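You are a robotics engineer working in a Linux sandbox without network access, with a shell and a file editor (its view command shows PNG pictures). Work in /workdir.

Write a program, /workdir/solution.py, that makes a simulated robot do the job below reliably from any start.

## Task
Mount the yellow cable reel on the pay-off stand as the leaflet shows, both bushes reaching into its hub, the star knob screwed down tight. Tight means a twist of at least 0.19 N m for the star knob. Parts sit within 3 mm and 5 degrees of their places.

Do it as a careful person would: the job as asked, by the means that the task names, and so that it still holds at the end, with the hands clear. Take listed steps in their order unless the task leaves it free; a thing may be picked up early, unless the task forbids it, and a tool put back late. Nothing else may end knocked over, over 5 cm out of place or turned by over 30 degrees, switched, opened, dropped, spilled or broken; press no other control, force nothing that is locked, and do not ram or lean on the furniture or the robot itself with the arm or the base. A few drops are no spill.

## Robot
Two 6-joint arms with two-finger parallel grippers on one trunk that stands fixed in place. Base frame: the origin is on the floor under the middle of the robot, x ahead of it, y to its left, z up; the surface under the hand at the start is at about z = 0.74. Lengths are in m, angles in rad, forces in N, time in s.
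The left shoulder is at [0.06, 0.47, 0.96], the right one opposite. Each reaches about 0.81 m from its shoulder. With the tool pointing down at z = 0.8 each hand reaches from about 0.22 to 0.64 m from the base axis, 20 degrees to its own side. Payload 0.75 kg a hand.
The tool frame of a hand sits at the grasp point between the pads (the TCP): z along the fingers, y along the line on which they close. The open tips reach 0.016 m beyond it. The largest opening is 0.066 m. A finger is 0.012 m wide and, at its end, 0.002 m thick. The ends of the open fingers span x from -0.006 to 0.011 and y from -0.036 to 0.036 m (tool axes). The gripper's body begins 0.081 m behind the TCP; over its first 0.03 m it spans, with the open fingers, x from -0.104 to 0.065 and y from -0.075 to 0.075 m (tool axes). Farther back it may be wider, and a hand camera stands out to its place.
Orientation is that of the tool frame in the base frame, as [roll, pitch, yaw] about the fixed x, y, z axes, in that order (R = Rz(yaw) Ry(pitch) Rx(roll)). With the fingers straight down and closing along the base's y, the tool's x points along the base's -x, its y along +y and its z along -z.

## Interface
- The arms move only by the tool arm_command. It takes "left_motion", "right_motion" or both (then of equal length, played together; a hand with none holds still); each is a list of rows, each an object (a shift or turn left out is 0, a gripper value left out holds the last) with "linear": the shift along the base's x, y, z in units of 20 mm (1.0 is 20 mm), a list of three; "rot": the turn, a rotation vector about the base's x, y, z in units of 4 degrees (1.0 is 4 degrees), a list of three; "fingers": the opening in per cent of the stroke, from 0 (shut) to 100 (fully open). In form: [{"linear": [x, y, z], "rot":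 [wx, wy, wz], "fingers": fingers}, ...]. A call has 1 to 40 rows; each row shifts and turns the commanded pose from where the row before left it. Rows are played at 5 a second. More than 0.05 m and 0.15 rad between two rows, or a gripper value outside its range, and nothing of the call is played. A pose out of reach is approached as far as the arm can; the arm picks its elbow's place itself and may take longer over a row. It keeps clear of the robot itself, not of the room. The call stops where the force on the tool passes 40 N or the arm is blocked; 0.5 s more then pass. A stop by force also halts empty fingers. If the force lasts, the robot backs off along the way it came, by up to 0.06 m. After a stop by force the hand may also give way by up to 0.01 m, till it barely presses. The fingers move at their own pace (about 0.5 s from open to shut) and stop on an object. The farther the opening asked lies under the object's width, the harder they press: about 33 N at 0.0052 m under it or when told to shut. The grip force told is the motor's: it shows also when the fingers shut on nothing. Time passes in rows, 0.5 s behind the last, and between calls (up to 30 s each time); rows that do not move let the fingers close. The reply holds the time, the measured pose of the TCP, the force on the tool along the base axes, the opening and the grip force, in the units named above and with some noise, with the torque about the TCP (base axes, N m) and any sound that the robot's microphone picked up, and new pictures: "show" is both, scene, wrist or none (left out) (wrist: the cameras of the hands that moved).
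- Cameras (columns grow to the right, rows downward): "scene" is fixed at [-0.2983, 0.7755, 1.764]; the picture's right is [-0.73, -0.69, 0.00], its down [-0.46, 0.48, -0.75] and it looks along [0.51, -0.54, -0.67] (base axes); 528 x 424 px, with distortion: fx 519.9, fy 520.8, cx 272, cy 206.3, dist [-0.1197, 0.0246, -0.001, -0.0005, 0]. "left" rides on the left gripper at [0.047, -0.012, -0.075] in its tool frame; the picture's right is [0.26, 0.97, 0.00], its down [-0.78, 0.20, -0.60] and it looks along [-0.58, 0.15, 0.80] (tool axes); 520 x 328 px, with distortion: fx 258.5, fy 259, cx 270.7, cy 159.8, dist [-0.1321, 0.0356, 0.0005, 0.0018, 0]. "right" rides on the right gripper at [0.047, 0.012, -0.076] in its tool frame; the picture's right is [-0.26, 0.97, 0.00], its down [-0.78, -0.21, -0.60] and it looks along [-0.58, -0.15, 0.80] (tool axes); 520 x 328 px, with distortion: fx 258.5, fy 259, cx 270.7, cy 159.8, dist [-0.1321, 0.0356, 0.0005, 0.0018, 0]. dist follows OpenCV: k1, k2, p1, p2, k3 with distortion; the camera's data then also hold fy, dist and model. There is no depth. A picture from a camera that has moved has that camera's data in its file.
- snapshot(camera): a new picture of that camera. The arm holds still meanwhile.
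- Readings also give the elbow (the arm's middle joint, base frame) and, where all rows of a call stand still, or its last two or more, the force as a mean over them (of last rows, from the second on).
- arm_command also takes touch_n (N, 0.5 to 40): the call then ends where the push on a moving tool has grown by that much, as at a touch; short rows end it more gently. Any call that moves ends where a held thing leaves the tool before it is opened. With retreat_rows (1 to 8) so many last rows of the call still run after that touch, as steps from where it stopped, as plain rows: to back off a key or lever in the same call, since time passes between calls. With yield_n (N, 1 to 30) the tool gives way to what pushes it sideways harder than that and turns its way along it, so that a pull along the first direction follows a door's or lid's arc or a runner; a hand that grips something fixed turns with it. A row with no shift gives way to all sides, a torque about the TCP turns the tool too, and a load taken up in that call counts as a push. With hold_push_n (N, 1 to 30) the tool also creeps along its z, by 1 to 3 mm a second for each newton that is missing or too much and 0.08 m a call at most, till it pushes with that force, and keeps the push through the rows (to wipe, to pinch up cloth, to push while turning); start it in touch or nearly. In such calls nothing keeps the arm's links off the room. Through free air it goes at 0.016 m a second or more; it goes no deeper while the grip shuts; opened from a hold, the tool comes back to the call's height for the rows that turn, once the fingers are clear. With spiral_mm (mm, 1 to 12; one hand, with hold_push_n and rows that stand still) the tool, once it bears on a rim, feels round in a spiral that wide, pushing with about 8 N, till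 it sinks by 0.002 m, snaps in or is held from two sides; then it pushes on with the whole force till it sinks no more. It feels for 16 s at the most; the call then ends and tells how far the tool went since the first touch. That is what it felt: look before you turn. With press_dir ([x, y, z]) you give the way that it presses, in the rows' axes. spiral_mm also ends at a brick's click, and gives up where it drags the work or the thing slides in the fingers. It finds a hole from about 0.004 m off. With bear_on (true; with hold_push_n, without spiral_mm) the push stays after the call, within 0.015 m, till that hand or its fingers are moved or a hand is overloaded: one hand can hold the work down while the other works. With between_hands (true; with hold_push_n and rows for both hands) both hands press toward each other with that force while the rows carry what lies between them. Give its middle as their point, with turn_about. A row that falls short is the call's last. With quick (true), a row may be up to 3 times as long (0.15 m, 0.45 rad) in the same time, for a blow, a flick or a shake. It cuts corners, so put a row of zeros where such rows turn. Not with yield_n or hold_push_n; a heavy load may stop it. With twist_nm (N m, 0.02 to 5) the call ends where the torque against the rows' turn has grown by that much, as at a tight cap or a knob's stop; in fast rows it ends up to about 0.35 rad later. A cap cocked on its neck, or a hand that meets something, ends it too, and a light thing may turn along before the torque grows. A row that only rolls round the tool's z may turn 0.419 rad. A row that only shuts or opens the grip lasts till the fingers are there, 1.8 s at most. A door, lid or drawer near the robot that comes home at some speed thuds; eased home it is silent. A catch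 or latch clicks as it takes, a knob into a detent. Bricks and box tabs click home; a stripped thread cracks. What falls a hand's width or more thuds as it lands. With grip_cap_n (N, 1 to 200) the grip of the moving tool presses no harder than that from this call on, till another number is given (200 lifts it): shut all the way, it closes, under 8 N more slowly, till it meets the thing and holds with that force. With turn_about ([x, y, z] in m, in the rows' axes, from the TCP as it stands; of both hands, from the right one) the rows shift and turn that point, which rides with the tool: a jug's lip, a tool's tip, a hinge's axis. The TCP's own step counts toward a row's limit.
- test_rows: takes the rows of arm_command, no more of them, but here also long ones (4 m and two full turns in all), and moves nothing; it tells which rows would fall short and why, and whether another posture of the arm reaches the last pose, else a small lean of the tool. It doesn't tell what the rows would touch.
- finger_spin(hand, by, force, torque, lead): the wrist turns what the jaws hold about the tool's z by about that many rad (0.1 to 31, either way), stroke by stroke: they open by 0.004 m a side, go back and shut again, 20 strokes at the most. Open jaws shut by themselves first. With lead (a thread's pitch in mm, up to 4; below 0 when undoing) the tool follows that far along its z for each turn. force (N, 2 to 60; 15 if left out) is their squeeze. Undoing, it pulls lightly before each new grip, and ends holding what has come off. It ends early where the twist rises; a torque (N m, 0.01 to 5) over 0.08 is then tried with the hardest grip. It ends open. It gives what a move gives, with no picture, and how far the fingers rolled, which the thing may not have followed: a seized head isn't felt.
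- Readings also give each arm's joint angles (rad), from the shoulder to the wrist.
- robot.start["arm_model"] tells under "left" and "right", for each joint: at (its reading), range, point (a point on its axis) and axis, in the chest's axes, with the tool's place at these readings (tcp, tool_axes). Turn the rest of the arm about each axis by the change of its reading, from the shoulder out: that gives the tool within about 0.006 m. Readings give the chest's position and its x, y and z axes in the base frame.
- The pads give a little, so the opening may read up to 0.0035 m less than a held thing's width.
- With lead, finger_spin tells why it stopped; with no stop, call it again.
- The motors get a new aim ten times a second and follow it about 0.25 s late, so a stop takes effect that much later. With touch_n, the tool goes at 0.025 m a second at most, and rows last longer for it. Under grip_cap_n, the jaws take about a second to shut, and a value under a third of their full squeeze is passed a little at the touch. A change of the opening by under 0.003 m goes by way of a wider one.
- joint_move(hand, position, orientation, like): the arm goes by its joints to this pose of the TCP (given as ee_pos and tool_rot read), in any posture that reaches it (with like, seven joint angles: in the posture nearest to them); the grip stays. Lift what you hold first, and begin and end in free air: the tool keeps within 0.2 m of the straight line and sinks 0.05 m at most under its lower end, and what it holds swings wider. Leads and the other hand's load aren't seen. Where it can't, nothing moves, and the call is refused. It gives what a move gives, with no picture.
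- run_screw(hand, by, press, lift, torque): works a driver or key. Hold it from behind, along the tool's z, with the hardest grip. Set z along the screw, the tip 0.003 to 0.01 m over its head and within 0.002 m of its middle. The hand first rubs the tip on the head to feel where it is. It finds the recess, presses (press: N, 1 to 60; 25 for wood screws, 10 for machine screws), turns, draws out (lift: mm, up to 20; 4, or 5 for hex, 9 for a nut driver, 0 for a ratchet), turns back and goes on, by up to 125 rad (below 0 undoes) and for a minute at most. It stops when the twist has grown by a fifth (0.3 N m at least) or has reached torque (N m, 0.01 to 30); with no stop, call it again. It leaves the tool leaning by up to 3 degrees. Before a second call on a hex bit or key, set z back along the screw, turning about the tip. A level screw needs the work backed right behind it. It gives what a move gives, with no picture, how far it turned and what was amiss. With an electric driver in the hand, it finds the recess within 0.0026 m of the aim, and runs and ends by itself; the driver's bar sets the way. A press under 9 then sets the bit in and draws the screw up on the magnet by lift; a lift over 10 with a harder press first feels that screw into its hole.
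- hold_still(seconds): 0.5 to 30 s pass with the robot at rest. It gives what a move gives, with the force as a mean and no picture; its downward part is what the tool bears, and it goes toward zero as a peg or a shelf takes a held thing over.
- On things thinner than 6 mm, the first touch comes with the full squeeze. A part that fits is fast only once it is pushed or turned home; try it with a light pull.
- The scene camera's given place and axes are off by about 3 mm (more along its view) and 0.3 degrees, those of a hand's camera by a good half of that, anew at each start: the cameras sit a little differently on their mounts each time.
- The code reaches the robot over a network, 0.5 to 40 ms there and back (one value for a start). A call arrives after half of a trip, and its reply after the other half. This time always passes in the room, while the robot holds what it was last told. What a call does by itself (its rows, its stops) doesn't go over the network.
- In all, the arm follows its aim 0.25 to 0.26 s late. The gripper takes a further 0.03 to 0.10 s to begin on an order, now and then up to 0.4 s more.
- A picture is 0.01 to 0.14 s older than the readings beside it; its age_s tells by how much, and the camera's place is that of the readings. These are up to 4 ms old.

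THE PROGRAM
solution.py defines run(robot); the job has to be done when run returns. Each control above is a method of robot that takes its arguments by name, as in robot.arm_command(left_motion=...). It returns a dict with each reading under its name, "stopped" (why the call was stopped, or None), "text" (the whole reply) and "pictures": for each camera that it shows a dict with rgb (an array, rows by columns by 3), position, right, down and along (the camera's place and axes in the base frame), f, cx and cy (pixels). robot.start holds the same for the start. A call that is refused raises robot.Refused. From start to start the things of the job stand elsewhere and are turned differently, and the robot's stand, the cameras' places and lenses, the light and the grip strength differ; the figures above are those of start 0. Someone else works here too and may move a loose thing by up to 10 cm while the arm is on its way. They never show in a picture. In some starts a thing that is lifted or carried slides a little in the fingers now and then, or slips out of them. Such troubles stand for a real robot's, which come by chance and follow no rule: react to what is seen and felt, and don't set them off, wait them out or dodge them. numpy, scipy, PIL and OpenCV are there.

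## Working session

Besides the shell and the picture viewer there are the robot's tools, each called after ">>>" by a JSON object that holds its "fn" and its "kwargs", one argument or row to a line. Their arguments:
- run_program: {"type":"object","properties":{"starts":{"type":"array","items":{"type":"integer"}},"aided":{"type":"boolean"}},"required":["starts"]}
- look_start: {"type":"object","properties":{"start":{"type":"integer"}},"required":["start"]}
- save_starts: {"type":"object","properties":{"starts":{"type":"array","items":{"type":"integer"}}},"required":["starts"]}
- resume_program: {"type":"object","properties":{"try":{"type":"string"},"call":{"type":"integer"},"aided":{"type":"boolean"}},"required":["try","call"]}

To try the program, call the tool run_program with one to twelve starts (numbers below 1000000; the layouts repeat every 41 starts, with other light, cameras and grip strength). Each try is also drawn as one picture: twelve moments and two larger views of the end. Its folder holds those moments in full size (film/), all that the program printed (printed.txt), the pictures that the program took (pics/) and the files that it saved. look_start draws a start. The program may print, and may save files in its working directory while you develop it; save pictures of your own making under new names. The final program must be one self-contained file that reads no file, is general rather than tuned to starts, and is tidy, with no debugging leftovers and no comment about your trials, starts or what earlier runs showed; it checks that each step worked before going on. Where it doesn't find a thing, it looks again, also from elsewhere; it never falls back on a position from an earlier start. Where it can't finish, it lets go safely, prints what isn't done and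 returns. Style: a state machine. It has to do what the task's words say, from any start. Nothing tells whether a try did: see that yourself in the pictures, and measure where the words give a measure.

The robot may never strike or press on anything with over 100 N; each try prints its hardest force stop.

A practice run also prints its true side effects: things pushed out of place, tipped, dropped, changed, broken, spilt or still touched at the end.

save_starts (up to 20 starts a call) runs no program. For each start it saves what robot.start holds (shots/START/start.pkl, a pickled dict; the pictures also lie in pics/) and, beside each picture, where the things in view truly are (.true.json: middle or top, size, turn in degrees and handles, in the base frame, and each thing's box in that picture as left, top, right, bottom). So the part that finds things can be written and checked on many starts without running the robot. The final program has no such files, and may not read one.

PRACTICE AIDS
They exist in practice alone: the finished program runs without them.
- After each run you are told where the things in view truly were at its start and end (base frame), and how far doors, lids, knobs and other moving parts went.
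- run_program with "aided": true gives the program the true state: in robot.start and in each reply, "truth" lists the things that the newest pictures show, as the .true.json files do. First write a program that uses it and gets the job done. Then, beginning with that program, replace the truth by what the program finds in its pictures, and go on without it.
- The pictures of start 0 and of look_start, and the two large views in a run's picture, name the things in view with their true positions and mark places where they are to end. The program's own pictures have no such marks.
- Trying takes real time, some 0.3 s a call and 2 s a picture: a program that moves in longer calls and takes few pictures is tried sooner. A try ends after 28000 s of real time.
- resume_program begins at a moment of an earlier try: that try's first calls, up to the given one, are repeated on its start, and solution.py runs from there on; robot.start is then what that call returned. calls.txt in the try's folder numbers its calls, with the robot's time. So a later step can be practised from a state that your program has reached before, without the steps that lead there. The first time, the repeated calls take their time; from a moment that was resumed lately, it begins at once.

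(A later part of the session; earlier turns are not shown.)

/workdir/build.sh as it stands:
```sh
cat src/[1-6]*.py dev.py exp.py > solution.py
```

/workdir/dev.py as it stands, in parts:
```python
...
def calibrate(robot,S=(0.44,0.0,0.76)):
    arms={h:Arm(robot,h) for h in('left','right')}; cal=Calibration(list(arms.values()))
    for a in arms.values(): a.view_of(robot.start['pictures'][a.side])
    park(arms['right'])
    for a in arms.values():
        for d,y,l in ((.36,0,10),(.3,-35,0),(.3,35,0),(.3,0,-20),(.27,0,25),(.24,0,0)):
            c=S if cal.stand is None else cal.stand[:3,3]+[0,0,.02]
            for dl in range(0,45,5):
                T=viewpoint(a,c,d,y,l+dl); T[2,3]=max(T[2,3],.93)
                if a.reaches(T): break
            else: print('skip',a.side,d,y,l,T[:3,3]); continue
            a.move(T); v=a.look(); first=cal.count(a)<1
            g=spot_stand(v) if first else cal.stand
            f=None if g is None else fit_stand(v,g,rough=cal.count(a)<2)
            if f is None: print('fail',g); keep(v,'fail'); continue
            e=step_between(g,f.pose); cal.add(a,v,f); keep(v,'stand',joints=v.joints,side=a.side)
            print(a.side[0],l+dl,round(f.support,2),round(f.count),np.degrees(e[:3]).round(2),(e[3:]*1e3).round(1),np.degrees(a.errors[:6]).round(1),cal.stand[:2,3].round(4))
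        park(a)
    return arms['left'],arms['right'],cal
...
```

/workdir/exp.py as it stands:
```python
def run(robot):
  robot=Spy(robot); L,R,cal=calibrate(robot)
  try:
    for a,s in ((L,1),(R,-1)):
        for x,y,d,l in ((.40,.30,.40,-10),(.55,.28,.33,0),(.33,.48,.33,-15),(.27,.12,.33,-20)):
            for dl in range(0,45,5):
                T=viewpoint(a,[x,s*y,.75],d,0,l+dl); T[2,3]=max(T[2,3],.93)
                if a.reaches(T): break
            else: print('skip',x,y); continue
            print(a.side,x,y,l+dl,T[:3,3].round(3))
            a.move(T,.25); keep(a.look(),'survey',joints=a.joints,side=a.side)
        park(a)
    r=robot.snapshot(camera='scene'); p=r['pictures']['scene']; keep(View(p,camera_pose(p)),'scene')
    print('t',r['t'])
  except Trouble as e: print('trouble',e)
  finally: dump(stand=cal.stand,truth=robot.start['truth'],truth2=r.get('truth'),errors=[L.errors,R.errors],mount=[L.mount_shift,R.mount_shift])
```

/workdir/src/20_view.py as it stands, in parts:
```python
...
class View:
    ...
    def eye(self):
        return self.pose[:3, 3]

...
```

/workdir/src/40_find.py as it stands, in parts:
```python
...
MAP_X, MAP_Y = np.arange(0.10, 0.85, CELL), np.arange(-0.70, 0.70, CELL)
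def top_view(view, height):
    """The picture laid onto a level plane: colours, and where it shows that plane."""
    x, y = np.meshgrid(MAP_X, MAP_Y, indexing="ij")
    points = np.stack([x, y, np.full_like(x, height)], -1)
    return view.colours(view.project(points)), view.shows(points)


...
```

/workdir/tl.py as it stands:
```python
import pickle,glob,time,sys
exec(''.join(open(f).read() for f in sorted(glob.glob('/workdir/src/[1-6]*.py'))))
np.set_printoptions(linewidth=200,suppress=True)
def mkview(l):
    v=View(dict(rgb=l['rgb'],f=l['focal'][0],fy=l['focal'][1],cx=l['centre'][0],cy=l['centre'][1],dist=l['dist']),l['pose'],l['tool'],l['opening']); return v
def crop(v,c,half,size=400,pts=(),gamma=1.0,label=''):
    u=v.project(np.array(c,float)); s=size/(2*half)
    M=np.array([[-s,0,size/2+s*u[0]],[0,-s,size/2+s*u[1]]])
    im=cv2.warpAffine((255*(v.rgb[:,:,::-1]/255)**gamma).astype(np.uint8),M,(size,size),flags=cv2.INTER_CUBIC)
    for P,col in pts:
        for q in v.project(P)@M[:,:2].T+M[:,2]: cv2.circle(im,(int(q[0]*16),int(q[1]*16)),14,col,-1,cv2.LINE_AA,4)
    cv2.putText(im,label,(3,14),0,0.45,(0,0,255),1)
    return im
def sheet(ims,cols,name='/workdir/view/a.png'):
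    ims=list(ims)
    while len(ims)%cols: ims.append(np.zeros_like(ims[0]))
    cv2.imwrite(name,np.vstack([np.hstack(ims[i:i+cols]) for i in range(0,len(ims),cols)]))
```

>>> {"fn": "run_program", "kwargs": {
  "starts": [1,2,3,4,5,6],
  "aided": true
}}

```text
start 1: the program crashed; ended at 80 s after 46 calls; force stops 0; side effects: none; picture: runs/023_start1/film.png
truly, at the start (base frame, m): cork brake disc middle [0.256, 0.037, 0.744], turned 36.0 degrees; flanged bush middle [0.284, -0.071, 0.752], turned 36.0 degrees; yellow cable reel middle [0.487, 0.261, 0.773], turned 86.0 degrees; flanged bush middle [0.404, -0.152, 0.752], turned -67.0 degrees; brake spring middle [0.468, -0.253, 0.751], turned 113.0 degrees; star knob middle [0.363, -0.069, 0.752], turned 82.0 degrees
truly, at the end (base frame, m): cork brake disc middle [0.256, 0.037, 0.744], turned 36.0 degrees; flanged bush middle [0.284, -0.071, 0.752], turned 36.0 degrees; yellow cable reel middle [0.487, 0.261, 0.773], turned 86.0 degrees; flanged bush middle [0.404, -0.152, 0.752], turned -67.0 degrees; brake spring middle [0.468, -0.253, 0.751], turned 113.0 degrees; star knob middle [0.363, -0.069, 0.752], turned 82.0 degrees; orbit crank middle [0.377, -0.815, 0.753], turned -90.0 degrees
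l 10 0.91 151 [-0.84  0.31  2.09] [ 0.1 -0.4  1. ] [-0.   0.   0.  -0.8  0.4 -0.1] [0.398  0.0736]
l 0 0.93 167 [ 0.73 -0.41  0.07] [ 3.  -0.5 -1.2] [-0.  -0.1  0.1 -0.1  0.5 -2.9] [0.3928 0.0692]
l 0 0.95 180 [-0.11  0.33 -0.01] [ 1.2 -0.9 -0.4] [ 0.   0.3 -0.3 -0.2  0.6 -2.7] [0.3958 0.0687]
l -15 0.95 147 [-0.02  0.47  0.07] [-0.5  0.9  0.4] [ 0.   0.1  0.3 -0.2  0.  -2.6] [0.3957 0.0692]
l 25 0.84 141 [-0.01 -0.35 -0.02] [ 1.7 -1.7 -1.1] [ 0.   0.1  0.8 -0.2 -0.5 -2.5] [0.3957 0.0693]
l 0 0.96 136 [-0.22 -0.12 -0.06] [-0.8  1.   0. ] [-0.   0.1  0.6 -0.2 -0.3 -2.5] [0.3956 0.0694]
r 10 0.91 171 [-2.66 -0.07 -1.49] [  6.7   5.1 -10.4] [-0.  -0.5 -0.   1.7 -1.6 -1.7] [0.3977 0.0724]
r 5 0.88 173 [0.15 1.09 0.17] [-0.4 -2.   2.4] [ 0.3 -0.   0.3  1.  -2.7 -1.6] [0.4009 0.0748]
r 5 0.84 158 [-0.61 -0.38 -0.32] [-0.  -0.2 -0.3] [ 0.1 -0.1  0.4  1.2 -2.8 -1.9] [0.4009 0.0748]
r 0 0.94 152 [ 0.36 -0.33  0.07] [-0.6 -0.6  0.7] [ 0.1  0.   0.6  1.2 -3.  -1.9] [0.401  0.0748]
r 25 0.84 142 [ 0.03 -0.28 -0.04] [-0.5  0.4 -0.4] [-0.   0.   0.5  1.3 -3.  -2.1] [0.4013 0.0749]
r 5 0.88 135 [ 0.37 -0.11  0.16] [-0.4 -1.   0.4] [ 0.   0.   0.6  1.3 -3.1 -2. ] [0.4011 0.0747]
left 0.4 0.3 -10 [0.327 0.337 1.05 ]
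left 0.55 0.28 0 [0.455 0.317 0.969]
left 0.33 0.48 -15 [0.289 0.478 0.988]
left 0.27 0.12 -20 [0.259 0.138 0.99 ]
right 0.4 0.3 -10 [ 0.326 -0.337  1.05 ]
right 0.55 0.28 0 [ 0.455 -0.317  0.969]
right 0.33 0.48 -15 [ 0.289 -0.478  0.988]
right 0.27 0.12 -20 [ 0.259 -0.138  0.99 ]
Traceback (most recent call last):
  File "solution.py", line 973, in run
    print('t',r['t'])
              ~^^^^^
KeyError: 't'

start 2: the program crashed; ended at 77 s after 46 calls; force stops 0; side effects: none; picture: runs/023_start2/film.png
truly, at the start (base frame, m): cork brake disc middle [0.333, -0.039, 0.744], turned 22.0 degrees; flanged bush middle [0.34, -0.233, 0.752], turned -87.0 degrees; yellow cable reel middle [0.552, 0.244, 0.773], turned 0.0 degrees; flanged bush middle [0.557, -0.161, 0.752], turned -117.0 degrees; brake spring middle [0.354, -0.124, 0.751], turned 96.0 degrees; star knob middle [0.608, -0.262, 0.752], turned -94.0 degrees
truly, at the end (base frame, m): cork brake disc middle [0.333, -0.039, 0.744], turned 22.0 degrees; flanged bush middle [0.34, -0.233, 0.752], turned -87.0 degrees; yellow cable reel middle [0.552, 0.244, 0.773], turned 0.0 degrees; flanged bush middle [0.557, -0.161, 0.752], turned -117.0 degrees; brake spring middle [0.354, -0.124, 0.751], turned 96.0 degrees; star knob middle [0.608, -0.262, 0.752], turned -94.0 degrees
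l 10 0.9 187 [ 0.14 -2.25  0.77] [ 0.7 -2.   1.3] [-0.  -0.4 -0.2  1.8  1.8  0.2] [ 0.4925 -0.0331]
l 5 0.92 164 [ 0.61 -0.22  0.28] [-3.8 -2.2  3. ] [-0.  -0.2  0.7  2.2  0.2 -1.5] [ 0.4884 -0.0399]
l 10 0.88 173 [-0.55  0.32 -0.33] [-3.   0.  -0.6] [-0.  -0.5  1.1  2.   0.3 -1.9] [ 0.4862 -0.0385]
l 5 0.91 138 [-0.53 -0.59  0.02] [-0.8  1.3  0.1] [ 0.  -0.4  1.   2.   0.4 -1.8] [ 0.4856 -0.0379]
l 25 0.87 145 [-0.31 -0.19 -0.17] [-0.1  0.3 -0.8] [-0.  -0.4  0.8  2.   0.5 -1.8] [ 0.4858 -0.0381]
l 10 0.9 137 [-0.31 -0.21  0.08] [-0.9  1.4  0.4] [ 0.  -0.4  0.9  2.   0.6 -1.8] [ 0.4855 -0.0377]
r 10 0.86 156 [0.29 0.38 0.32] [ 4.   4.  -4.5] [ 0.3 -0.4 -0.2 -0.5  0.5  0.2] [ 0.496  -0.0289]
r 0 0.93 179 [-0.05  0.66 -0.07] [-1.8 -1.3  2.7] [ 0.3 -0.2  0.4 -0.8 -0.8 -0. ] [ 0.4981 -0.0272]
r 0 0.92 160 [-0.02 -0.4  -0.07] [-0.4 -1.5  0.7] [ 0.5 -0.2  0.8 -0.8 -1.   0.3] [ 0.4967 -0.0277]
r 0 0.95 141 [ 0.19 -0.47  0.02] [-0.7 -0.8  0.4] [ 0.6 -0.1  0.7 -0.8 -0.9  0.4] [ 0.4962 -0.0281]
r 25 0.81 133 [-0.01 -0.09  0.07] [ 0.2 -0.3 -0.6] [ 0.6 -0.1  0.7 -0.9 -0.9  0.6] [ 0.4959 -0.0277]
r 0 0.94 129 [ 0.13 -0.29 -0.02] [-0.5 -0.7  0.6] [ 0.7 -0.   0.7 -0.9 -1.   0.6] [ 0.4957 -0.0279]
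left 0.4 0.3 -10 [0.326 0.337 1.05 ]
left 0.55 0.28 0 [0.455 0.317 0.969]
left 0.33 0.48 -15 [0.289 0.478 0.988]
left 0.27 0.12 -20 [0.259 0.138 0.99 ]
right 0.4 0.3 -10 [ 0.327 -0.337  1.05 ]
right 0.55 0.28 0 [ 0.455 -0.317  0.969]
right 0.33 0.48 -15 [ 0.289 -0.478  0.988]
right 0.27 0.12 -20 [ 0.259 -0.138  0.99 ]
Traceback (most recent call last):
  File "solution.py", line 973, in run
    print('t',r['t'])
              ~^^^^^
KeyError: 't'

start 3: the program crashed; ended at 73 s after 46 calls; force stops 0; side effects: none; picture: runs/023_start3/film.png
truly, at the start (base frame, m): cork brake disc middle [0.405, -0.222, 0.744], turned -68.0 degrees; flanged bush middle [0.46, -0.483, 0.752], turned 21.0 degrees; yellow cable reel middle [0.525, 0.138, 0.773], turned 2.0 degrees; flanged bush middle [0.54, -0.219, 0.752], turned -73.0 degrees; brake spring middle [0.401, -0.368, 0.751], turned 80.0 degrees; star knob middle [0.606, -0.439, 0.752], turned 52.0 degrees
truly, at the end (base frame, m): cork brake disc middle [0.405, -0.222, 0.744], turned -68.0 degrees; flanged bush middle [0.46, -0.483, 0.752], turned 21.0 degrees; yellow cable reel middle [0.525, 0.138, 0.773], turned 2.0 degrees; flanged bush middle [0.54, -0.219, 0.752], turned -73.0 degrees; brake spring middle [0.401, -0.368, 0.751], turned 80.0 degrees; star knob middle [0.606, -0.439, 0.752], turned 52.0 degrees
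l 10 0.85 183 [-5.03  2.72 -3.05] [ 2.1 -5.6  2.3] [ 0.  -0.3 -0.1 -5.4  2.2 -0.4] [ 0.5747 -0.0497]
l 20 0.83 148 [ 0.34  1.54 -0.49] [-14.1 -11.2   3.3] [ 0.  -0.3  1.2 -4.9 -0.4 -3.6] [ 0.5635 -0.0651]
l 20 0.88 173 [-0.84  0.05 -0.85] [-2.8 -3.2  1.8] [-0.  -0.1  0.7 -4.7  0.4 -4.3] [ 0.5601 -0.0664]
l 15 0.88 140 [-0.3  -0.75  0.17] [-0.2  1.2 -1.5] [-0.  -0.1  0.4 -4.7  0.7 -4.3] [ 0.5593 -0.066 ]
l 25 0.85 145 [-0.3  -0.13  0.11] [-0.4  0.2 -0.5] [ 0.  -0.1  0.2 -4.7  0.9 -4.4] [ 0.5591 -0.066 ]
l 20 0.89 141 [-0.35 -0.18 -0.01] [-0.7  1.1  0.1] [ 0.  -0.1  0.2 -4.7  0.9 -4.4] [ 0.5591 -0.0657]
r 10 0.92 164 [-1.66 -2.88 -0.32] [ 4.8  1.2 -0.2] [-0.7 -0.3 -0.1  3.2  1.7 -1.3] [ 0.5425 -0.0798]
r 0 0.92 172 [-0.48  0.12 -0.21] [-1.   0.5  2. ] [-1.1 -0.  -0.2  3.4  1.3 -2.1] [ 0.5457 -0.0777]
r 0 0.93 151 [-0.24 -0.52 -0.08] [-0.2  0.4  0.6] [-1.1  0.2 -0.3  3.3  1.2 -2.1] [ 0.5455 -0.0776]
r 0 0.94 152 [ 0.07 -0.43  0.12] [-0.9  0.3  0.2] [-1.1  0.2 -0.4  3.3  1.4 -2. ] [ 0.5449 -0.078 ]
r 25 0.85 140 [-0.07 -0.05  0.03] [ 1.2 -0.  -0.5] [-0.9  0.3 -0.3  3.3  1.1 -1.8] [ 0.5445 -0.0775]
r 0 0.95 137 [-0.03 -0.2   0.  ] [-0.9 -0.2  0.4] [-0.9  0.2 -0.2  3.3  1.1 -1.8] [ 0.5446 -0.0777]
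left 0.4 0.3 -10 [0.326 0.337 1.05 ]
left 0.55 0.28 0 [0.455 0.317 0.969]
left 0.33 0.48 -15 [0.289 0.478 0.988]
left 0.27 0.12 -20 [0.259 0.138 0.99 ]
right 0.4 0.3 -10 [ 0.326 -0.337  1.05 ]
right 0.55 0.28 0 [ 0.455 -0.317  0.969]
right 0.33 0.48 -15 [ 0.289 -0.478  0.988]
right 0.27 0.12 -20 [ 0.259 -0.138  0.99 ]
Traceback (most recent call last):
  File "solution.py", line 973, in run
    print('t',r['t'])
              ~^^^^^
KeyError: 't'

start 4: the program crashed; ended at 77 s after 46 calls; force stops 0; side effects: none; picture: runs/023_start4/film.png
truly, at the start (base frame, m): cork brake disc middle [0.249, -0.06, 0.744], turned -160.0 degrees; flanged bush middle [0.495, -0.279, 0.752], turned -124.0 degrees; yellow cable reel middle [0.384, 0.272, 0.773], turned 107.0 degrees; flanged bush middle [0.363, -0.171, 0.752], turned -90.0 degrees; brake spring middle [0.281, -0.242, 0.751], turned -5.0 degrees; star knob middle [0.507, -0.124, 0.752], turned 133.0 degrees
truly, at the end (base frame, m): cork brake disc middle [0.249, -0.06, 0.744], turned -160.0 degrees; flanged bush middle [0.495, -0.279, 0.752], turned -124.0 degrees; yellow cable reel middle [0.384, 0.272, 0.773], turned 107.0 degrees; flanged bush middle [0.363, -0.171, 0.752], turned -90.0 degrees; brake spring middle [0.281, -0.242, 0.751], turned -5.0 degrees; star knob middle [0.507, -0.124, 0.752], turned 133.0 degrees
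l 10 0.92 154 [ 1.36 -1.33  0.64] [ 2.5 -4.1 -5.9] [-0.  -0.4 -0.3  1.9  0.4  0.1] [0.3931 0.0189]
l 0 0.92 174 [0.37 0.19 0.12] [ 1.5 -1.8  2.8] [-0.   0.6 -1.   1.8 -0.1 -0.8] [0.3964 0.0123]
l 0 0.95 187 [ 0.04  0.42 -0.02] [-1.1  2.  -0.8] [ 0.   0.1 -0.1  1.5 -0.6 -1.4] [0.3956 0.015 ]
l -10 0.99 151 [-0.03  0.01 -0.04] [-0.6  0.5  0.3] [ 0.   0.   0.3  1.5 -1.1 -1.2] [0.3957 0.0152]
l 25 0.83 140 [ 0.02 -0.07  0.13] [ 1.  -0.8 -0.1] [ 0.   0.   0.6  1.4 -1.4 -1. ] [0.396  0.0155]
l 0 0.87 128 [-0.21 -0.16  0.01] [-0.5  0.6  0.3] [ 0.   0.   0.6  1.4 -1.3 -1. ] [0.3958 0.0157]
r 10 0.91 167 [-0.62 -3.06 -0.53] [ 0.2  2.5 -3.3] [-1.6 -0.9 -0.   3.   2.3 -2.2] [0.3927 0.0156]
r 0 0.92 180 [-0.21  0.92  0.17] [ 1.4 -3.7  3.4] [-1.  -0.4  0.4  2.3  0.4 -1.8] [0.3959 0.0188]
r 0 0.93 174 [-0.17 -0.24 -0.01] [ 0.5 -1.6  1. ] [-0.7 -0.4  0.8  2.2  0.1 -1.3] [0.3947 0.0186]
r -5 0.97 155 [ 0.18 -0.28  0.01] [-0.2 -0.3  0.2] [-0.8 -0.3  0.9  2.2 -0.1 -1.3] [0.3948 0.0185]
r 25 0.82 134 [ 0.1  -0.91 -0.03] [ 0.8 -0.1 -1.1] [-0.5 -0.2  0.9  2.2 -0.1 -0.8] [0.3933 0.0185]
r 0 0.94 138 [ 0.23 -0.06  0.02] [-0.7 -0.6  0.2] [-0.6 -0.3  0.9  2.2 -0.1 -0.9] [0.3933 0.0183]
left 0.4 0.3 -10 [0.326 0.337 1.05 ]
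left 0.55 0.28 0 [0.455 0.317 0.969]
left 0.33 0.48 -15 [0.289 0.478 0.988]
left 0.27 0.12 -20 [0.259 0.138 0.99 ]
right 0.4 0.3 -10 [ 0.326 -0.337  1.05 ]
right 0.55 0.28 0 [ 0.455 -0.317  0.969]
right 0.33 0.48 -15 [ 0.289 -0.478  0.988]
right 0.27 0.12 -20 [ 0.259 -0.138  0.99 ]
Traceback (most recent call last):
  File "solution.py", line 973, in run
    print('t',r['t'])
              ~^^^^^
KeyError: 't'

start 5: the program crashed; ended at 77 s after 46 calls; force stops 0; side effects: none; picture: runs/023_start5/film.png
truly, at the start (base frame, m): cork brake disc middle [0.366, -0.183, 0.744], turned -58.0 degrees; flanged bush middle [0.347, -0.287, 0.752], turned -48.0 degrees; yellow cable reel middle [0.424, 0.425, 0.773], turned -145.0 degrees; flanged bush middle [0.373, 0.008, 0.752], turned -110.0 degrees; brake spring middle [0.453, -0.128, 0.751], turned -150.0 degrees; star knob middle [0.566, -0.088, 0.752], turned 129.0 degrees
truly, at the end (base frame, m): cork brake disc middle [0.366, -0.183, 0.744], turned -58.0 degrees; flanged bush middle [0.347, -0.287, 0.752], turned -48.0 degrees; yellow cable reel middle [0.424, 0.425, 0.773], turned -145.0 degrees; flanged bush middle [0.373, 0.008, 0.752], turned -110.0 degrees; brake spring middle [0.453, -0.128, 0.751], turned -150.0 degrees; star knob middle [0.566, -0.088, 0.752], turned 129.0 degrees; orbit crank middle [0.477, -0.765, 0.753], turned -90.0 degrees
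l 10 0.88 161 [-0.95 -1.45 -1.74] [ 1.  -1.7  4. ] [-0.  -0.1 -0.   0.5  1.7  0. ] [0.4942 0.1141]
l 0 0.93 152 [-0.15 -0.68  0.02] [-3.6  3.1 -0.9] [ 0.   0.1 -0.4  0.5  1.9  1.9] [0.4935 0.1184]
l 0 0.95 181 [-0.2  -0.24  0.1 ] [ 0.2 -1.   0.2] [ 0.   0.4 -0.8  0.6  2.2  1.8] [0.4938 0.1171]
l -10 0.99 157 [ 0.01 -0.35 -0.03] [-0.7  0.1 -0.1] [-0.   0.3 -0.5  0.6  1.9  1.7] [0.4936 0.1172]
l 25 0.83 141 [-0.34  0.03 -0.15] [ 1.9 -0.3  0.7] [-0.   0.1  0.   0.4  1.7  1.5] [0.4934 0.1191]
l 0 0.94 139 [-0.14 -0.43  0.04] [-1.2  0.5  0.2] [ 0.   0.1 -0.1  0.5  1.8  1.6] [0.493  0.1191]
r 10 0.93 171 [-0.24  0.16 -1.64] [ 5.8  3.  -5.6] [ 0.2 -0.4 -0.1  0.2  0.3 -1.3] [0.4926 0.1191]
r 20 0.9 178 [ 0.08  0.76 -0.12] [ 1.5 -2.1  2. ] [ 0.1  0.1 -0.2 -0.1 -0.9 -2.1] [0.4971 0.1236]
r 20 0.84 141 [-0.18 -0.38 -0.02] [ 0.5 -2.3  0.6] [ 0.4 -0.2  0.3 -0.1 -0.8 -1.4] [0.495  0.1219]
r 15 0.9 136 [ 0.27 -0.73  0.04] [ 0.4  0.5 -1.7] [ 0.4 -0.1  0.2 -0.1 -0.8 -1.4] [0.4948 0.1218]
r 25 0.82 133 [-0.03 -0.33 -0.02] [ 0.3  0.5 -1.3] [ 0.4 -0.1  0.3 -0.1 -0.9 -1.4] [0.4949 0.1223]
r 20 0.84 130 [ 0.27 -0.38  0.26] [-0.4 -0.5 -0.2] [ 0.4 -0.1  0.2 -0.1 -0.9 -1.3] [0.4949 0.1221]
left 0.4 0.3 -10 [0.327 0.337 1.05 ]
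left 0.55 0.28 0 [0.455 0.317 0.969]
left 0.33 0.48 -15 [0.289 0.478 0.988]
left 0.27 0.12 -20 [0.259 0.138 0.99 ]
right 0.4 0.3 -10 [ 0.326 -0.337  1.05 ]
right 0.55 0.28 0 [ 0.455 -0.317  0.969]
right 0.33 0.48 -15 [ 0.289 -0.478  0.988]
right 0.27 0.12 -20 [ 0.259 -0.138  0.99 ]
Traceback (most recent call last):
  File "solution.py", line 973, in run
    print('t',r['t'])
              ~^^^^^
KeyError: 't'

start 6: the program crashed; ended at 76 s after 46 calls; force stops 0; side effects: none; picture: runs/023_start6/film.png
truly, at the start (base frame, m): cork brake disc middle [0.362, -0.332, 0.744], turned -23.0 degrees; flanged bush middle [0.626, -0.288, 0.752], turned 55.0 degrees; yellow cable reel middle [0.461, 0.375, 0.773], turned 65.0 degrees; flanged bush middle [0.365, -0.124, 0.752], turned -112.0 degrees; brake spring middle [0.535, -0.243, 0.751], turned -130.0 degrees; star knob middle [0.604, -0.075, 0.752], turned -120.0 degrees
truly, at the end (base frame, m): cork brake disc middle [0.362, -0.332, 0.744], turned -23.0 degrees; flanged bush middle [0.626, -0.288, 0.752], turned 55.0 degrees; yellow cable reel middle [0.461, 0.375, 0.773], turned 65.0 degrees; flanged bush middle [0.365, -0.124, 0.752], turned -112.0 degrees; brake spring middle [0.535, -0.243, 0.751], turned -130.0 degrees; star knob middle [0.604, -0.075, 0.752], turned -120.0 degrees
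l 10 0.85 150 [ 1.71 -1.31 -0.84] [3.2 0.4 0.5] [ 0.  -0.1 -0.1  2.1 -0.3  0.1] [0.4979 0.0656]
l 0 0.93 157 [ 0.91 -0.89  0.32] [-0.1 -0.1 -1.9] [ 0.  -0.3  0.2  3.  -0.3 -0.9] [0.4919 0.0605]
l 0 0.97 188 [-0.06  0.06  0.06] [-0.4 -0.3 -0.1] [ 0.  -0.3  0.1  3.  -0.2 -0.8] [0.4919 0.0605]
l -5 0.99 149 [-0.06 -0.13 -0.08] [-0.8  0.3  0.4] [ 0.  -0.3  0.4  3.  -0.5 -0.9] [0.492  0.0606]
l 25 0.86 142 [-0.11  0.04 -0.16] [ 0.4 -1.1 -0.5] [-0.  -0.3  0.7  3.  -0.8 -1.2] [0.4917 0.0599]
l 0 0.93 131 [-0.21 -0.32  0.05] [-0.3  0.3  0.5] [ 0.  -0.2  0.7  3.  -0.8 -1.1] [0.4915 0.06  ]
r 10 0.86 158 [-1.47 -1.99  1.31] [ 3.   2.1 -5. ] [-1.2 -0.5 -0.1  2.4  0.7 -0. ] [0.4995 0.0692]
r 15 0.86 170 [ 0.03  0.63 -0.11] [ 1.7 -2.9  1.2] [-0.9 -0.2  0.2  1.9 -0.4  0.1] [0.5016 0.0717]
r 15 0.81 144 [-0.37 -0.78 -0.29] [ 0.3 -1.5 -0.1] [-0.7 -0.3  0.4  2.  -0.4  0.6] [0.4994 0.0705]
r 10 0.9 142 [ 0.38 -0.55 -0.04] [-0.6 -0.2 -0.7] [-0.7 -0.3  0.3  2.  -0.3  0.6] [0.4992 0.0701]
r 25 0.81 136 [-0.03 -0.15  0.01] [ 0.2  0.4 -0.3] [-0.7 -0.3  0.4  2.  -0.4  0.6] [0.4991 0.0702]
r 15 0.86 140 [ 0.29 -0.18  0.12] [-0.8 -0.4  0.5] [-0.8 -0.2  0.5  2.  -0.4  0.5] [0.4994 0.0701]
left 0.4 0.3 -10 [0.326 0.337 1.05 ]
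left 0.55 0.28 0 [0.455 0.317 0.969]
left 0.33 0.48 -15 [0.289 0.478 0.988]
left 0.27 0.12 -20 [0.259 0.138 0.99 ]
right 0.4 0.3 -10 [ 0.326 -0.337  1.05 ]
right 0.55 0.28 0 [ 0.455 -0.317  0.969]
right 0.33 0.48 -15 [ 0.289 -0.478  0.988]
right 0.27 0.12 -20 [ 0.259 -0.138  0.99 ]
Traceback (most recent call last):
  File "solution.py", line 973, in run
    print('t',r['t'])
              ~^^^^^
KeyError: 't'
```

```bash
ls /workdir/runs | tail -7
```

```text
022_start16
023_start1
023_start2
023_start3
023_start4
023_start5
023_start6
```

```bash
cd /workdir; sed -i "s/print('t',r\['t'\])/pass/; s/^            print(a.side,x,y.*$//" exp.py; sed -i "s/^            print(a.side\[0\],l+dl/            0 and print(a.side[0],l+dl/" dev.py; sh build.sh
```

```text
(no output)
```

>>> {"fn": "run_program", "kwargs": {
  "starts": [7,8,9,10,11,12,13,14,15,16,17,18],
  "aided": true
}}

```text
start 7: the program ran to its end; ended at 76 s after 46 calls; force stops 0; side effects: none; picture: runs/024_start7/film.png
truly, at the start (base frame, m): cork brake disc middle [0.426, -0.304, 0.744], turned -7.0 degrees; flanged bush middle [0.239, -0.066, 0.752], turned 25.0 degrees; yellow cable reel middle [0.337, 0.27, 0.773], turned -120.0 degrees; flanged bush middle [0.326, -0.147, 0.752], turned -82.0 degrees; brake spring middle [0.387, -0.084, 0.751], turned -141.0 degrees; star knob middle [0.451, -0.11, 0.752], turned -169.0 degrees
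truly, at the end (base frame, m): cork brake disc middle [0.426, -0.304, 0.744], turned -7.0 degrees; flanged bush middle [0.239, -0.066, 0.752], turned 25.0 degrees; yellow cable reel middle [0.337, 0.27, 0.773], turned -120.0 degrees; flanged bush middle [0.326, -0.147, 0.752], turned -82.0 degrees; brake spring middle [0.387, -0.084, 0.751], turned -141.0 degrees; star knob middle [0.451, -0.11, 0.752], turned -169.0 degrees; orbit crank middle [0.377, -0.815, 0.753], turned -90.0 degrees

start 8: the program ran to its end; ended at 75 s after 46 calls; force stops 0; side effects: none; picture: runs/024_start8/film.png
truly, at the start (base frame, m): cork brake disc middle [0.357, 0.015, 0.744], turned 134.0 degrees; flanged bush middle [0.462, -0.239, 0.752], turned 53.0 degrees; yellow cable reel middle [0.471, 0.325, 0.773], turned 17.0 degrees; flanged bush middle [0.416, -0.1, 0.752], turned -76.0 degrees; brake spring middle [0.326, 0.121, 0.751], turned 134.0 degrees; star knob middle [0.555, -0.215, 0.752], turned -21.0 degrees
truly, at the end (base frame, m): cork brake disc middle [0.357, 0.015, 0.744], turned 134.0 degrees; flanged bush middle [0.462, -0.239, 0.752], turned 53.0 degrees; yellow cable reel middle [0.471, 0.325, 0.773], turned 17.0 degrees; flanged bush middle [0.416, -0.1, 0.752], turned -76.0 degrees; brake spring middle [0.326, 0.121, 0.751], turned 134.0 degrees; orbit crank middle [0.477, -0.765, 0.753], turned -90.0 degrees

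start 9: the program ran to its end; ended at 79 s after 46 calls; force stops 0; side effects: none; picture: runs/024_start9/film.png
truly, at the start (base frame, m): cork brake disc middle [0.548, -0.226, 0.744], turned -106.0 degrees; flanged bush middle [0.428, -0.016, 0.752], turned 75.0 degrees; yellow cable reel middle [0.302, 0.323, 0.773], turned -90.0 degrees; flanged bush middle [0.329, -0.019, 0.752], turned -54.0 degrees; brake spring middle [0.519, -0.085, 0.751], turned -67.0 degrees; star knob middle [0.526, 0.124, 0.752], turned -124.0 degrees; pay-off leaflet middle [0.712, 0.087, 0.873], turned -87.0 degrees
truly, at the end (base frame, m): cork brake disc middle [0.548, -0.226, 0.744], turned -106.0 degrees; flanged bush middle [0.428, -0.016, 0.752], turned 75.0 degrees; yellow cable reel middle [0.302, 0.323, 0.773], turned -90.0 degrees; flanged bush middle [0.329, -0.019, 0.752], turned -54.0 degrees; brake spring middle [0.519, -0.085, 0.751], turned -67.0 degrees; star knob middle [0.526, 0.124, 0.752], turned -124.0 degrees; orbit crank middle [0.377, -0.765, 0.753], turned -90.0 degrees

start 10: the program ran to its end; ended at 72 s after 46 calls; force stops 0; side effects: none; picture: runs/024_start10/film.png
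truly, at the start (base frame, m): cork brake disc middle [0.466, -0.239, 0.744], turned -7.0 degrees; flanged bush middle [0.337, -0.29, 0.752], turned -123.0 degrees; yellow cable reel middle [0.476, 0.315, 0.773], turned 90.0 degrees; flanged bush middle [0.538, -0.099, 0.752], turned -101.0 degrees; brake spring middle [0.303, -0.164, 0.751], turned -86.0 degrees; star knob middle [0.392, -0.086, 0.752], turned -171.0 degrees
truly, at the end (base frame, m): cork brake disc middle [0.466, -0.239, 0.744], turned -7.0 degrees; flanged bush middle [0.337, -0.29, 0.752], turned -123.0 degrees; yellow cable reel middle [0.476, 0.315, 0.773], turned 90.0 degrees; flanged bush middle [0.538, -0.099, 0.752], turned -101.0 degrees; brake spring middle [0.303, -0.164, 0.751], turned -86.0 degrees; star knob middle [0.392, -0.086, 0.752], turned -171.0 degrees

start 11: the program ran to its end; ended at 80 s after 46 calls; force stops 0; side effects: none; picture: runs/024_start11/film.png
truly, at the start (base frame, m): cork brake disc middle [0.327, -0.221, 0.744], turned 18.0 degrees; flanged bush middle [0.265, -0.052, 0.752], turned -13.0 degrees; yellow cable reel middle [0.357, 0.252, 0.773], turned -76.0 degrees; flanged bush middle [0.373, -0.112, 0.752], turned -90.0 degrees; brake spring middle [0.441, -0.131, 0.751], turned -76.0 degrees; star knob middle [0.266, -0.343, 0.752], turned 49.0 degrees
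truly, at the end (base frame, m): cork brake disc middle [0.327, -0.221, 0.744], turned 18.0 degrees; flanged bush middle [0.265, -0.052, 0.752], turned -13.0 degrees; yellow cable reel middle [0.357, 0.252, 0.773], turned -76.0 degrees; flanged bush middle [0.373, -0.112, 0.752], turned -90.0 degrees; brake spring middle [0.441, -0.131, 0.751], turned -76.0 degrees; star knob middle [0.266, -0.343, 0.752], turned 49.0 degrees; orbit crank middle [0.377, -0.815, 0.753], turned -90.0 degrees
fail None
fail None

start 12: the program ran to its end; ended at 79 s after 46 calls; force stops 0; side effects: none; picture: runs/024_start12/film.png
truly, at the start (base frame, m): cork brake disc middle [0.395, -0.079, 0.744], turned 87.0 degrees; flanged bush middle [0.484, -0.085, 0.752], turned -77.0 degrees; yellow cable reel middle [0.397, 0.291, 0.773], turned 35.0 degrees; flanged bush middle [0.301, -0.147, 0.752], turned -109.0 degrees; brake spring middle [0.455, -0.149, 0.751], turned 18.0 degrees; star knob middle [0.249, -0.019, 0.752], turned 135.0 degrees
truly, at the end (base frame, m): cork brake disc middle [0.395, -0.079, 0.744], turned 87.0 degrees; flanged bush middle [0.484, -0.085, 0.752], turned -77.0 degrees; yellow cable reel middle [0.397, 0.291, 0.773], turned 35.0 degrees; flanged bush middle [0.301, -0.147, 0.752], turned -109.0 degrees; brake spring middle [0.455, -0.149, 0.751], turned 18.0 degrees; star knob middle [0.249, -0.019, 0.752], turned 135.0 degrees; orbit crank middle [0.377, -0.815, 0.753], turned -90.0 degrees

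start 13: the program ran to its end; ended at 77 s after 46 calls; force stops 0; side effects: none; picture: runs/024_start13/film.png
truly, at the start (base frame, m): 
truly, at the end (base frame, m):

start 14: the program ran to its end; ended at 72 s after 46 calls; force stops 0; side effects: none; picture: runs/024_start14/film.png
truly, at the start (base frame, m): 
truly, at the end (base frame, m):

start 15: the program ran to its end; ended at 71 s after 46 calls; force stops 0; side effects: none; picture: runs/024_start15/film.png
truly, at the start (base frame, m): 
truly, at the end (base frame, m):

start 16: the program ran to its end; ended at 74 s after 46 calls; force stops 0; side effects: none; picture: runs/024_start16/film.png
truly, at the start (base frame, m): cork brake disc middle [0.318, -0.091, 0.744], turned 145.0 degrees; flanged bush middle [0.364, -0.21, 0.752], turned 118.0 degrees; yellow cable reel middle [0.503, 0.22, 0.773], turned 104.0 degrees; flanged bush middle [0.562, -0.182, 0.752], turned -67.0 degrees; brake spring middle [0.42, -0.375, 0.751], turned 136.0 degrees; star knob middle [0.508, -0.278, 0.752], turned -96.0 degrees
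truly, at the end (base frame, m): cork brake disc middle [0.318, -0.091, 0.744], turned 145.0 degrees; flanged bush middle [0.364, -0.21, 0.752], turned 118.0 degrees; yellow cable reel middle [0.503, 0.22, 0.773], turned 104.0 degrees; flanged bush middle [0.562, -0.182, 0.752], turned -67.0 degrees; brake spring middle [0.42, -0.375, 0.751], turned 136.0 degrees; star knob middle [0.508, -0.278, 0.752], turned -96.0 degrees

start 17: the program ran to its end; ended at 72 s after 46 calls; force stops 0; side effects: none; picture: runs/024_start17/film.png
truly, at the start (base frame, m): cork brake disc middle [0.281, -0.055, 0.744], turned -55.0 degrees; flanged bush middle [0.618, -0.341, 0.752], turned -121.0 degrees; yellow cable reel middle [0.456, 0.229, 0.773], turned -149.0 degrees; flanged bush middle [0.511, -0.277, 0.752], turned -119.0 degrees; brake spring middle [0.492, -0.184, 0.751], turned 173.0 degrees; star knob middle [0.286, -0.235, 0.752], turned -106.0 degrees
truly, at the end (base frame, m): cork brake disc middle [0.281, -0.055, 0.744], turned -55.0 degrees; flanged bush middle [0.618, -0.341, 0.752], turned -121.0 degrees; yellow cable reel middle [0.456, 0.229, 0.773], turned -149.0 degrees; flanged bush middle [0.511, -0.277, 0.752], turned -119.0 degrees; brake spring middle [0.492, -0.184, 0.751], turned 173.0 degrees; star knob middle [0.286, -0.235, 0.752], turned -106.0 degrees

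start 18: the program ran to its end; ended at 72 s after 46 calls; force stops 0; side effects: none; picture: runs/024_start18/film.png
truly, at the start (base frame, m): cork brake disc middle [0.416, -0.476, 0.744], turned 138.0 degrees; flanged bush middle [0.555, -0.206, 0.752], turned -130.0 degrees; yellow cable reel middle [0.458, 0.17, 0.773], turned 95.0 degrees; flanged bush middle [0.552, -0.325, 0.752], turned -68.0 degrees; brake spring middle [0.338, -0.372, 0.751], turned 132.0 degrees; star knob middle [0.354, -0.09, 0.752], turned 151.0 degrees
truly, at the end (base frame, m): cork brake disc middle [0.416, -0.476, 0.744], turned 138.0 degrees; flanged bush middle [0.555, -0.206, 0.752], turned -130.0 degrees; yellow cable reel middle [0.458, 0.17, 0.773], turned 95.0 degrees; flanged bush middle [0.552, -0.325, 0.752], turned -68.0 degrees; brake spring middle [0.338, -0.372, 0.751], turned 132.0 degrees; star knob middle [0.354, -0.09, 0.752], turned 151.0 degrees
```

```bash
ls /workdir/runs | tail -13
```

```text
023_start6
024_start10
024_start11
024_start12
024_start13
024_start14
024_start15
024_start16
024_start17
024_start18
024_start7
024_start8
024_start9
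```

```bash
cd /workdir; cat >> tl.py <<'EOF'
import os
def load(s):
    f=sorted(glob.glob(f'/workdir/runs/02[3-5]_start{s}/log.pkl'))[-1]
    D=pickle.load(open(f,'rb')); D['views']=[mkview(l) for l in D['log']]; return D
def bgr(v): return v.rgb[:,:,::-1].astype(np.uint8)
EOF
cat > a.py <<'EOF'
from tl import *
ims=[]
for s in (11,13,14,15):
    D=load(s)
    for i in (0,1,16): ims.append(bgr(D['views'][i]).copy())
sheet(ims,3)
EOF
python3 a.py; cat shots/13/pics/*scene.true.json | head -30
```

```text
cat: 'shots/13/pics/*scene.true.json': No such file or directory
```

View /workdir/view/a.png

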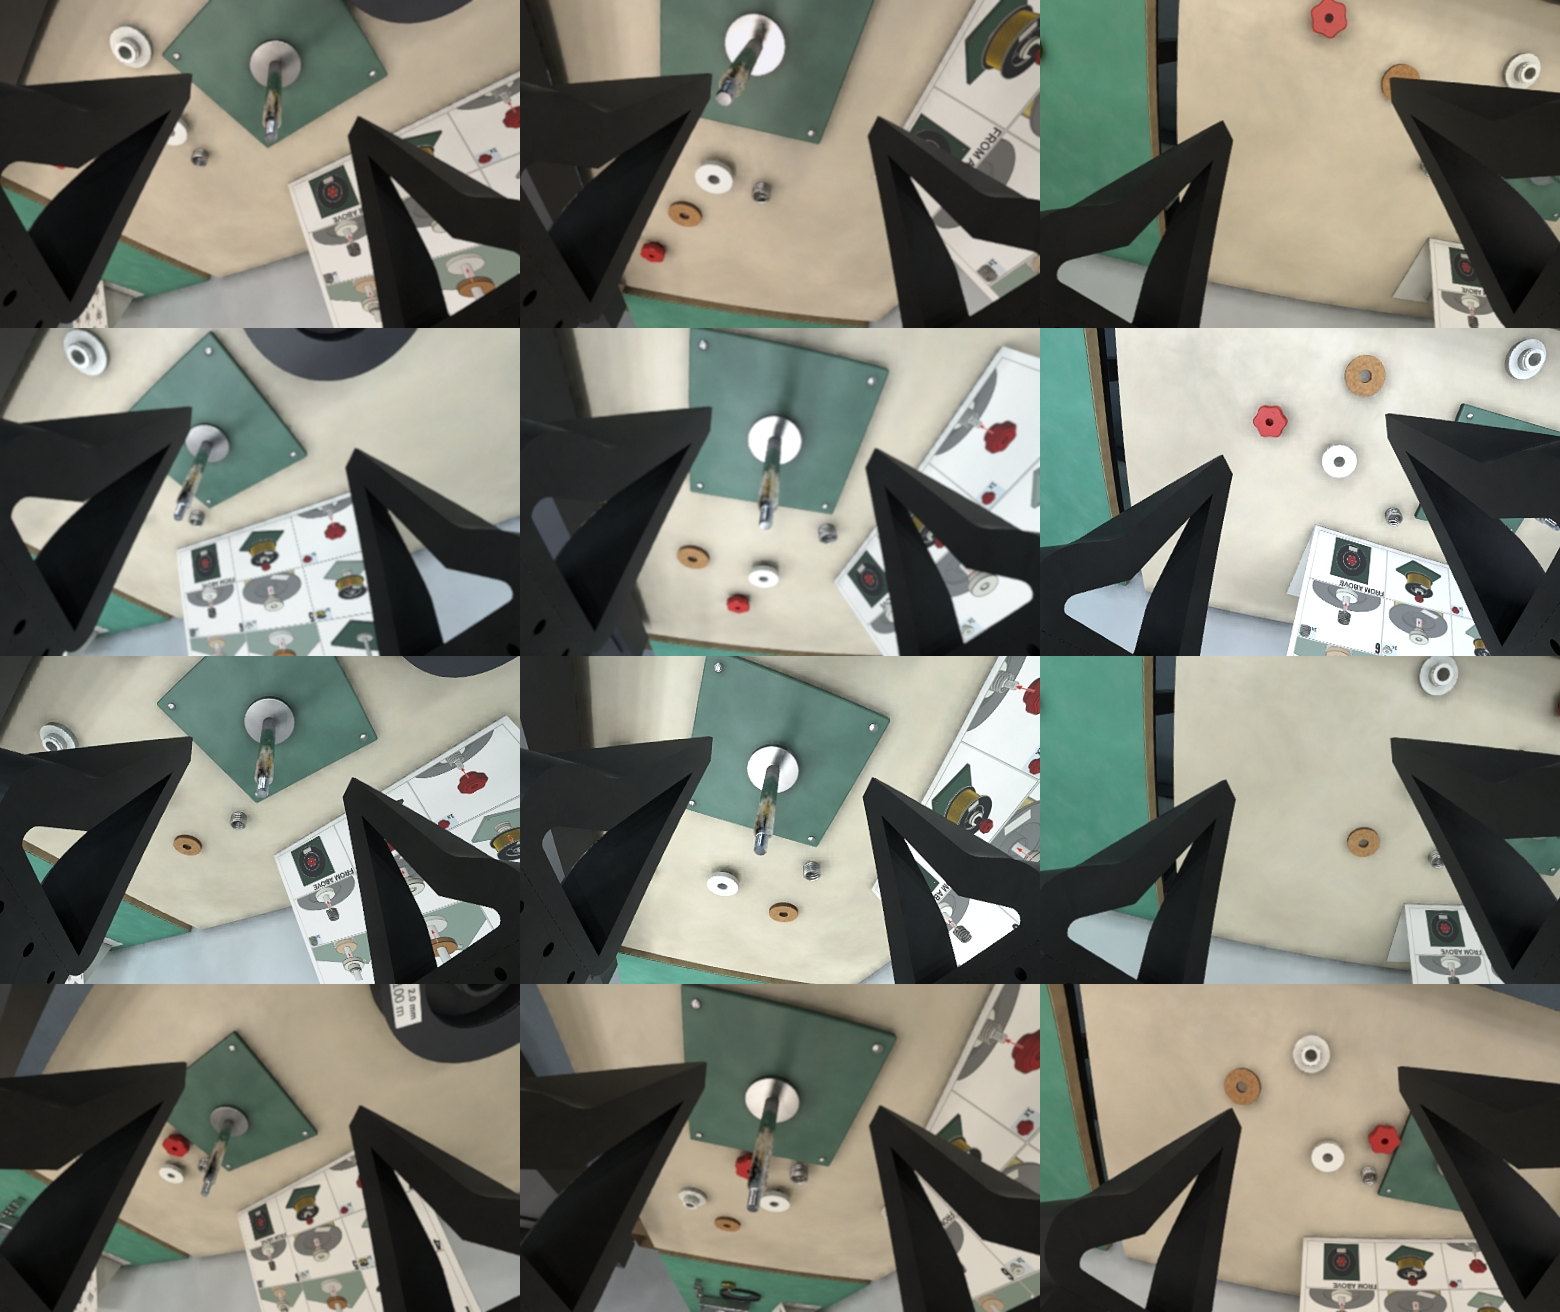

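```bash
cd /workdir; cat > a.py <<'EOF'
from tl import *
ims=[]
for s in range(1,19):
    D=load(s); acc=0; W=0
    best=np.full((len(MAP_X),len(MAP_Y)),9.0); img=np.zeros(best.shape+(3,),np.float32)
    x,y=np.meshgrid(MAP_X,MAP_Y,indexing='ij'); P=np.stack([x,y,0*x+.75],-1)
    for v,l in zip(D['views'],D['log']):
        if l['tag'] not in('stand','survey'): continue
        c,seen=top_view(v,.75); d=np.linalg.norm(P-v.eye,axis=-1); q=d*d/(v.eye[2]-.75)
        m=seen&(q<best); best[m]=q[m]; img[m]=c[m]
    im=cv2.resize(img[::-1,::-1,::-1].astype(np.uint8),None,fx=.74,fy=.74,interpolation=cv2.INTER_AREA); cv2.putText(im,str(s),(3,14),0,0.5,(0,0,255),1); ims.append(im)
sheet(ims,3)
EOF
time python3 a.py
```

```text
real	2m56.972s
user	1m14.913s
sys	1m20.256s
```

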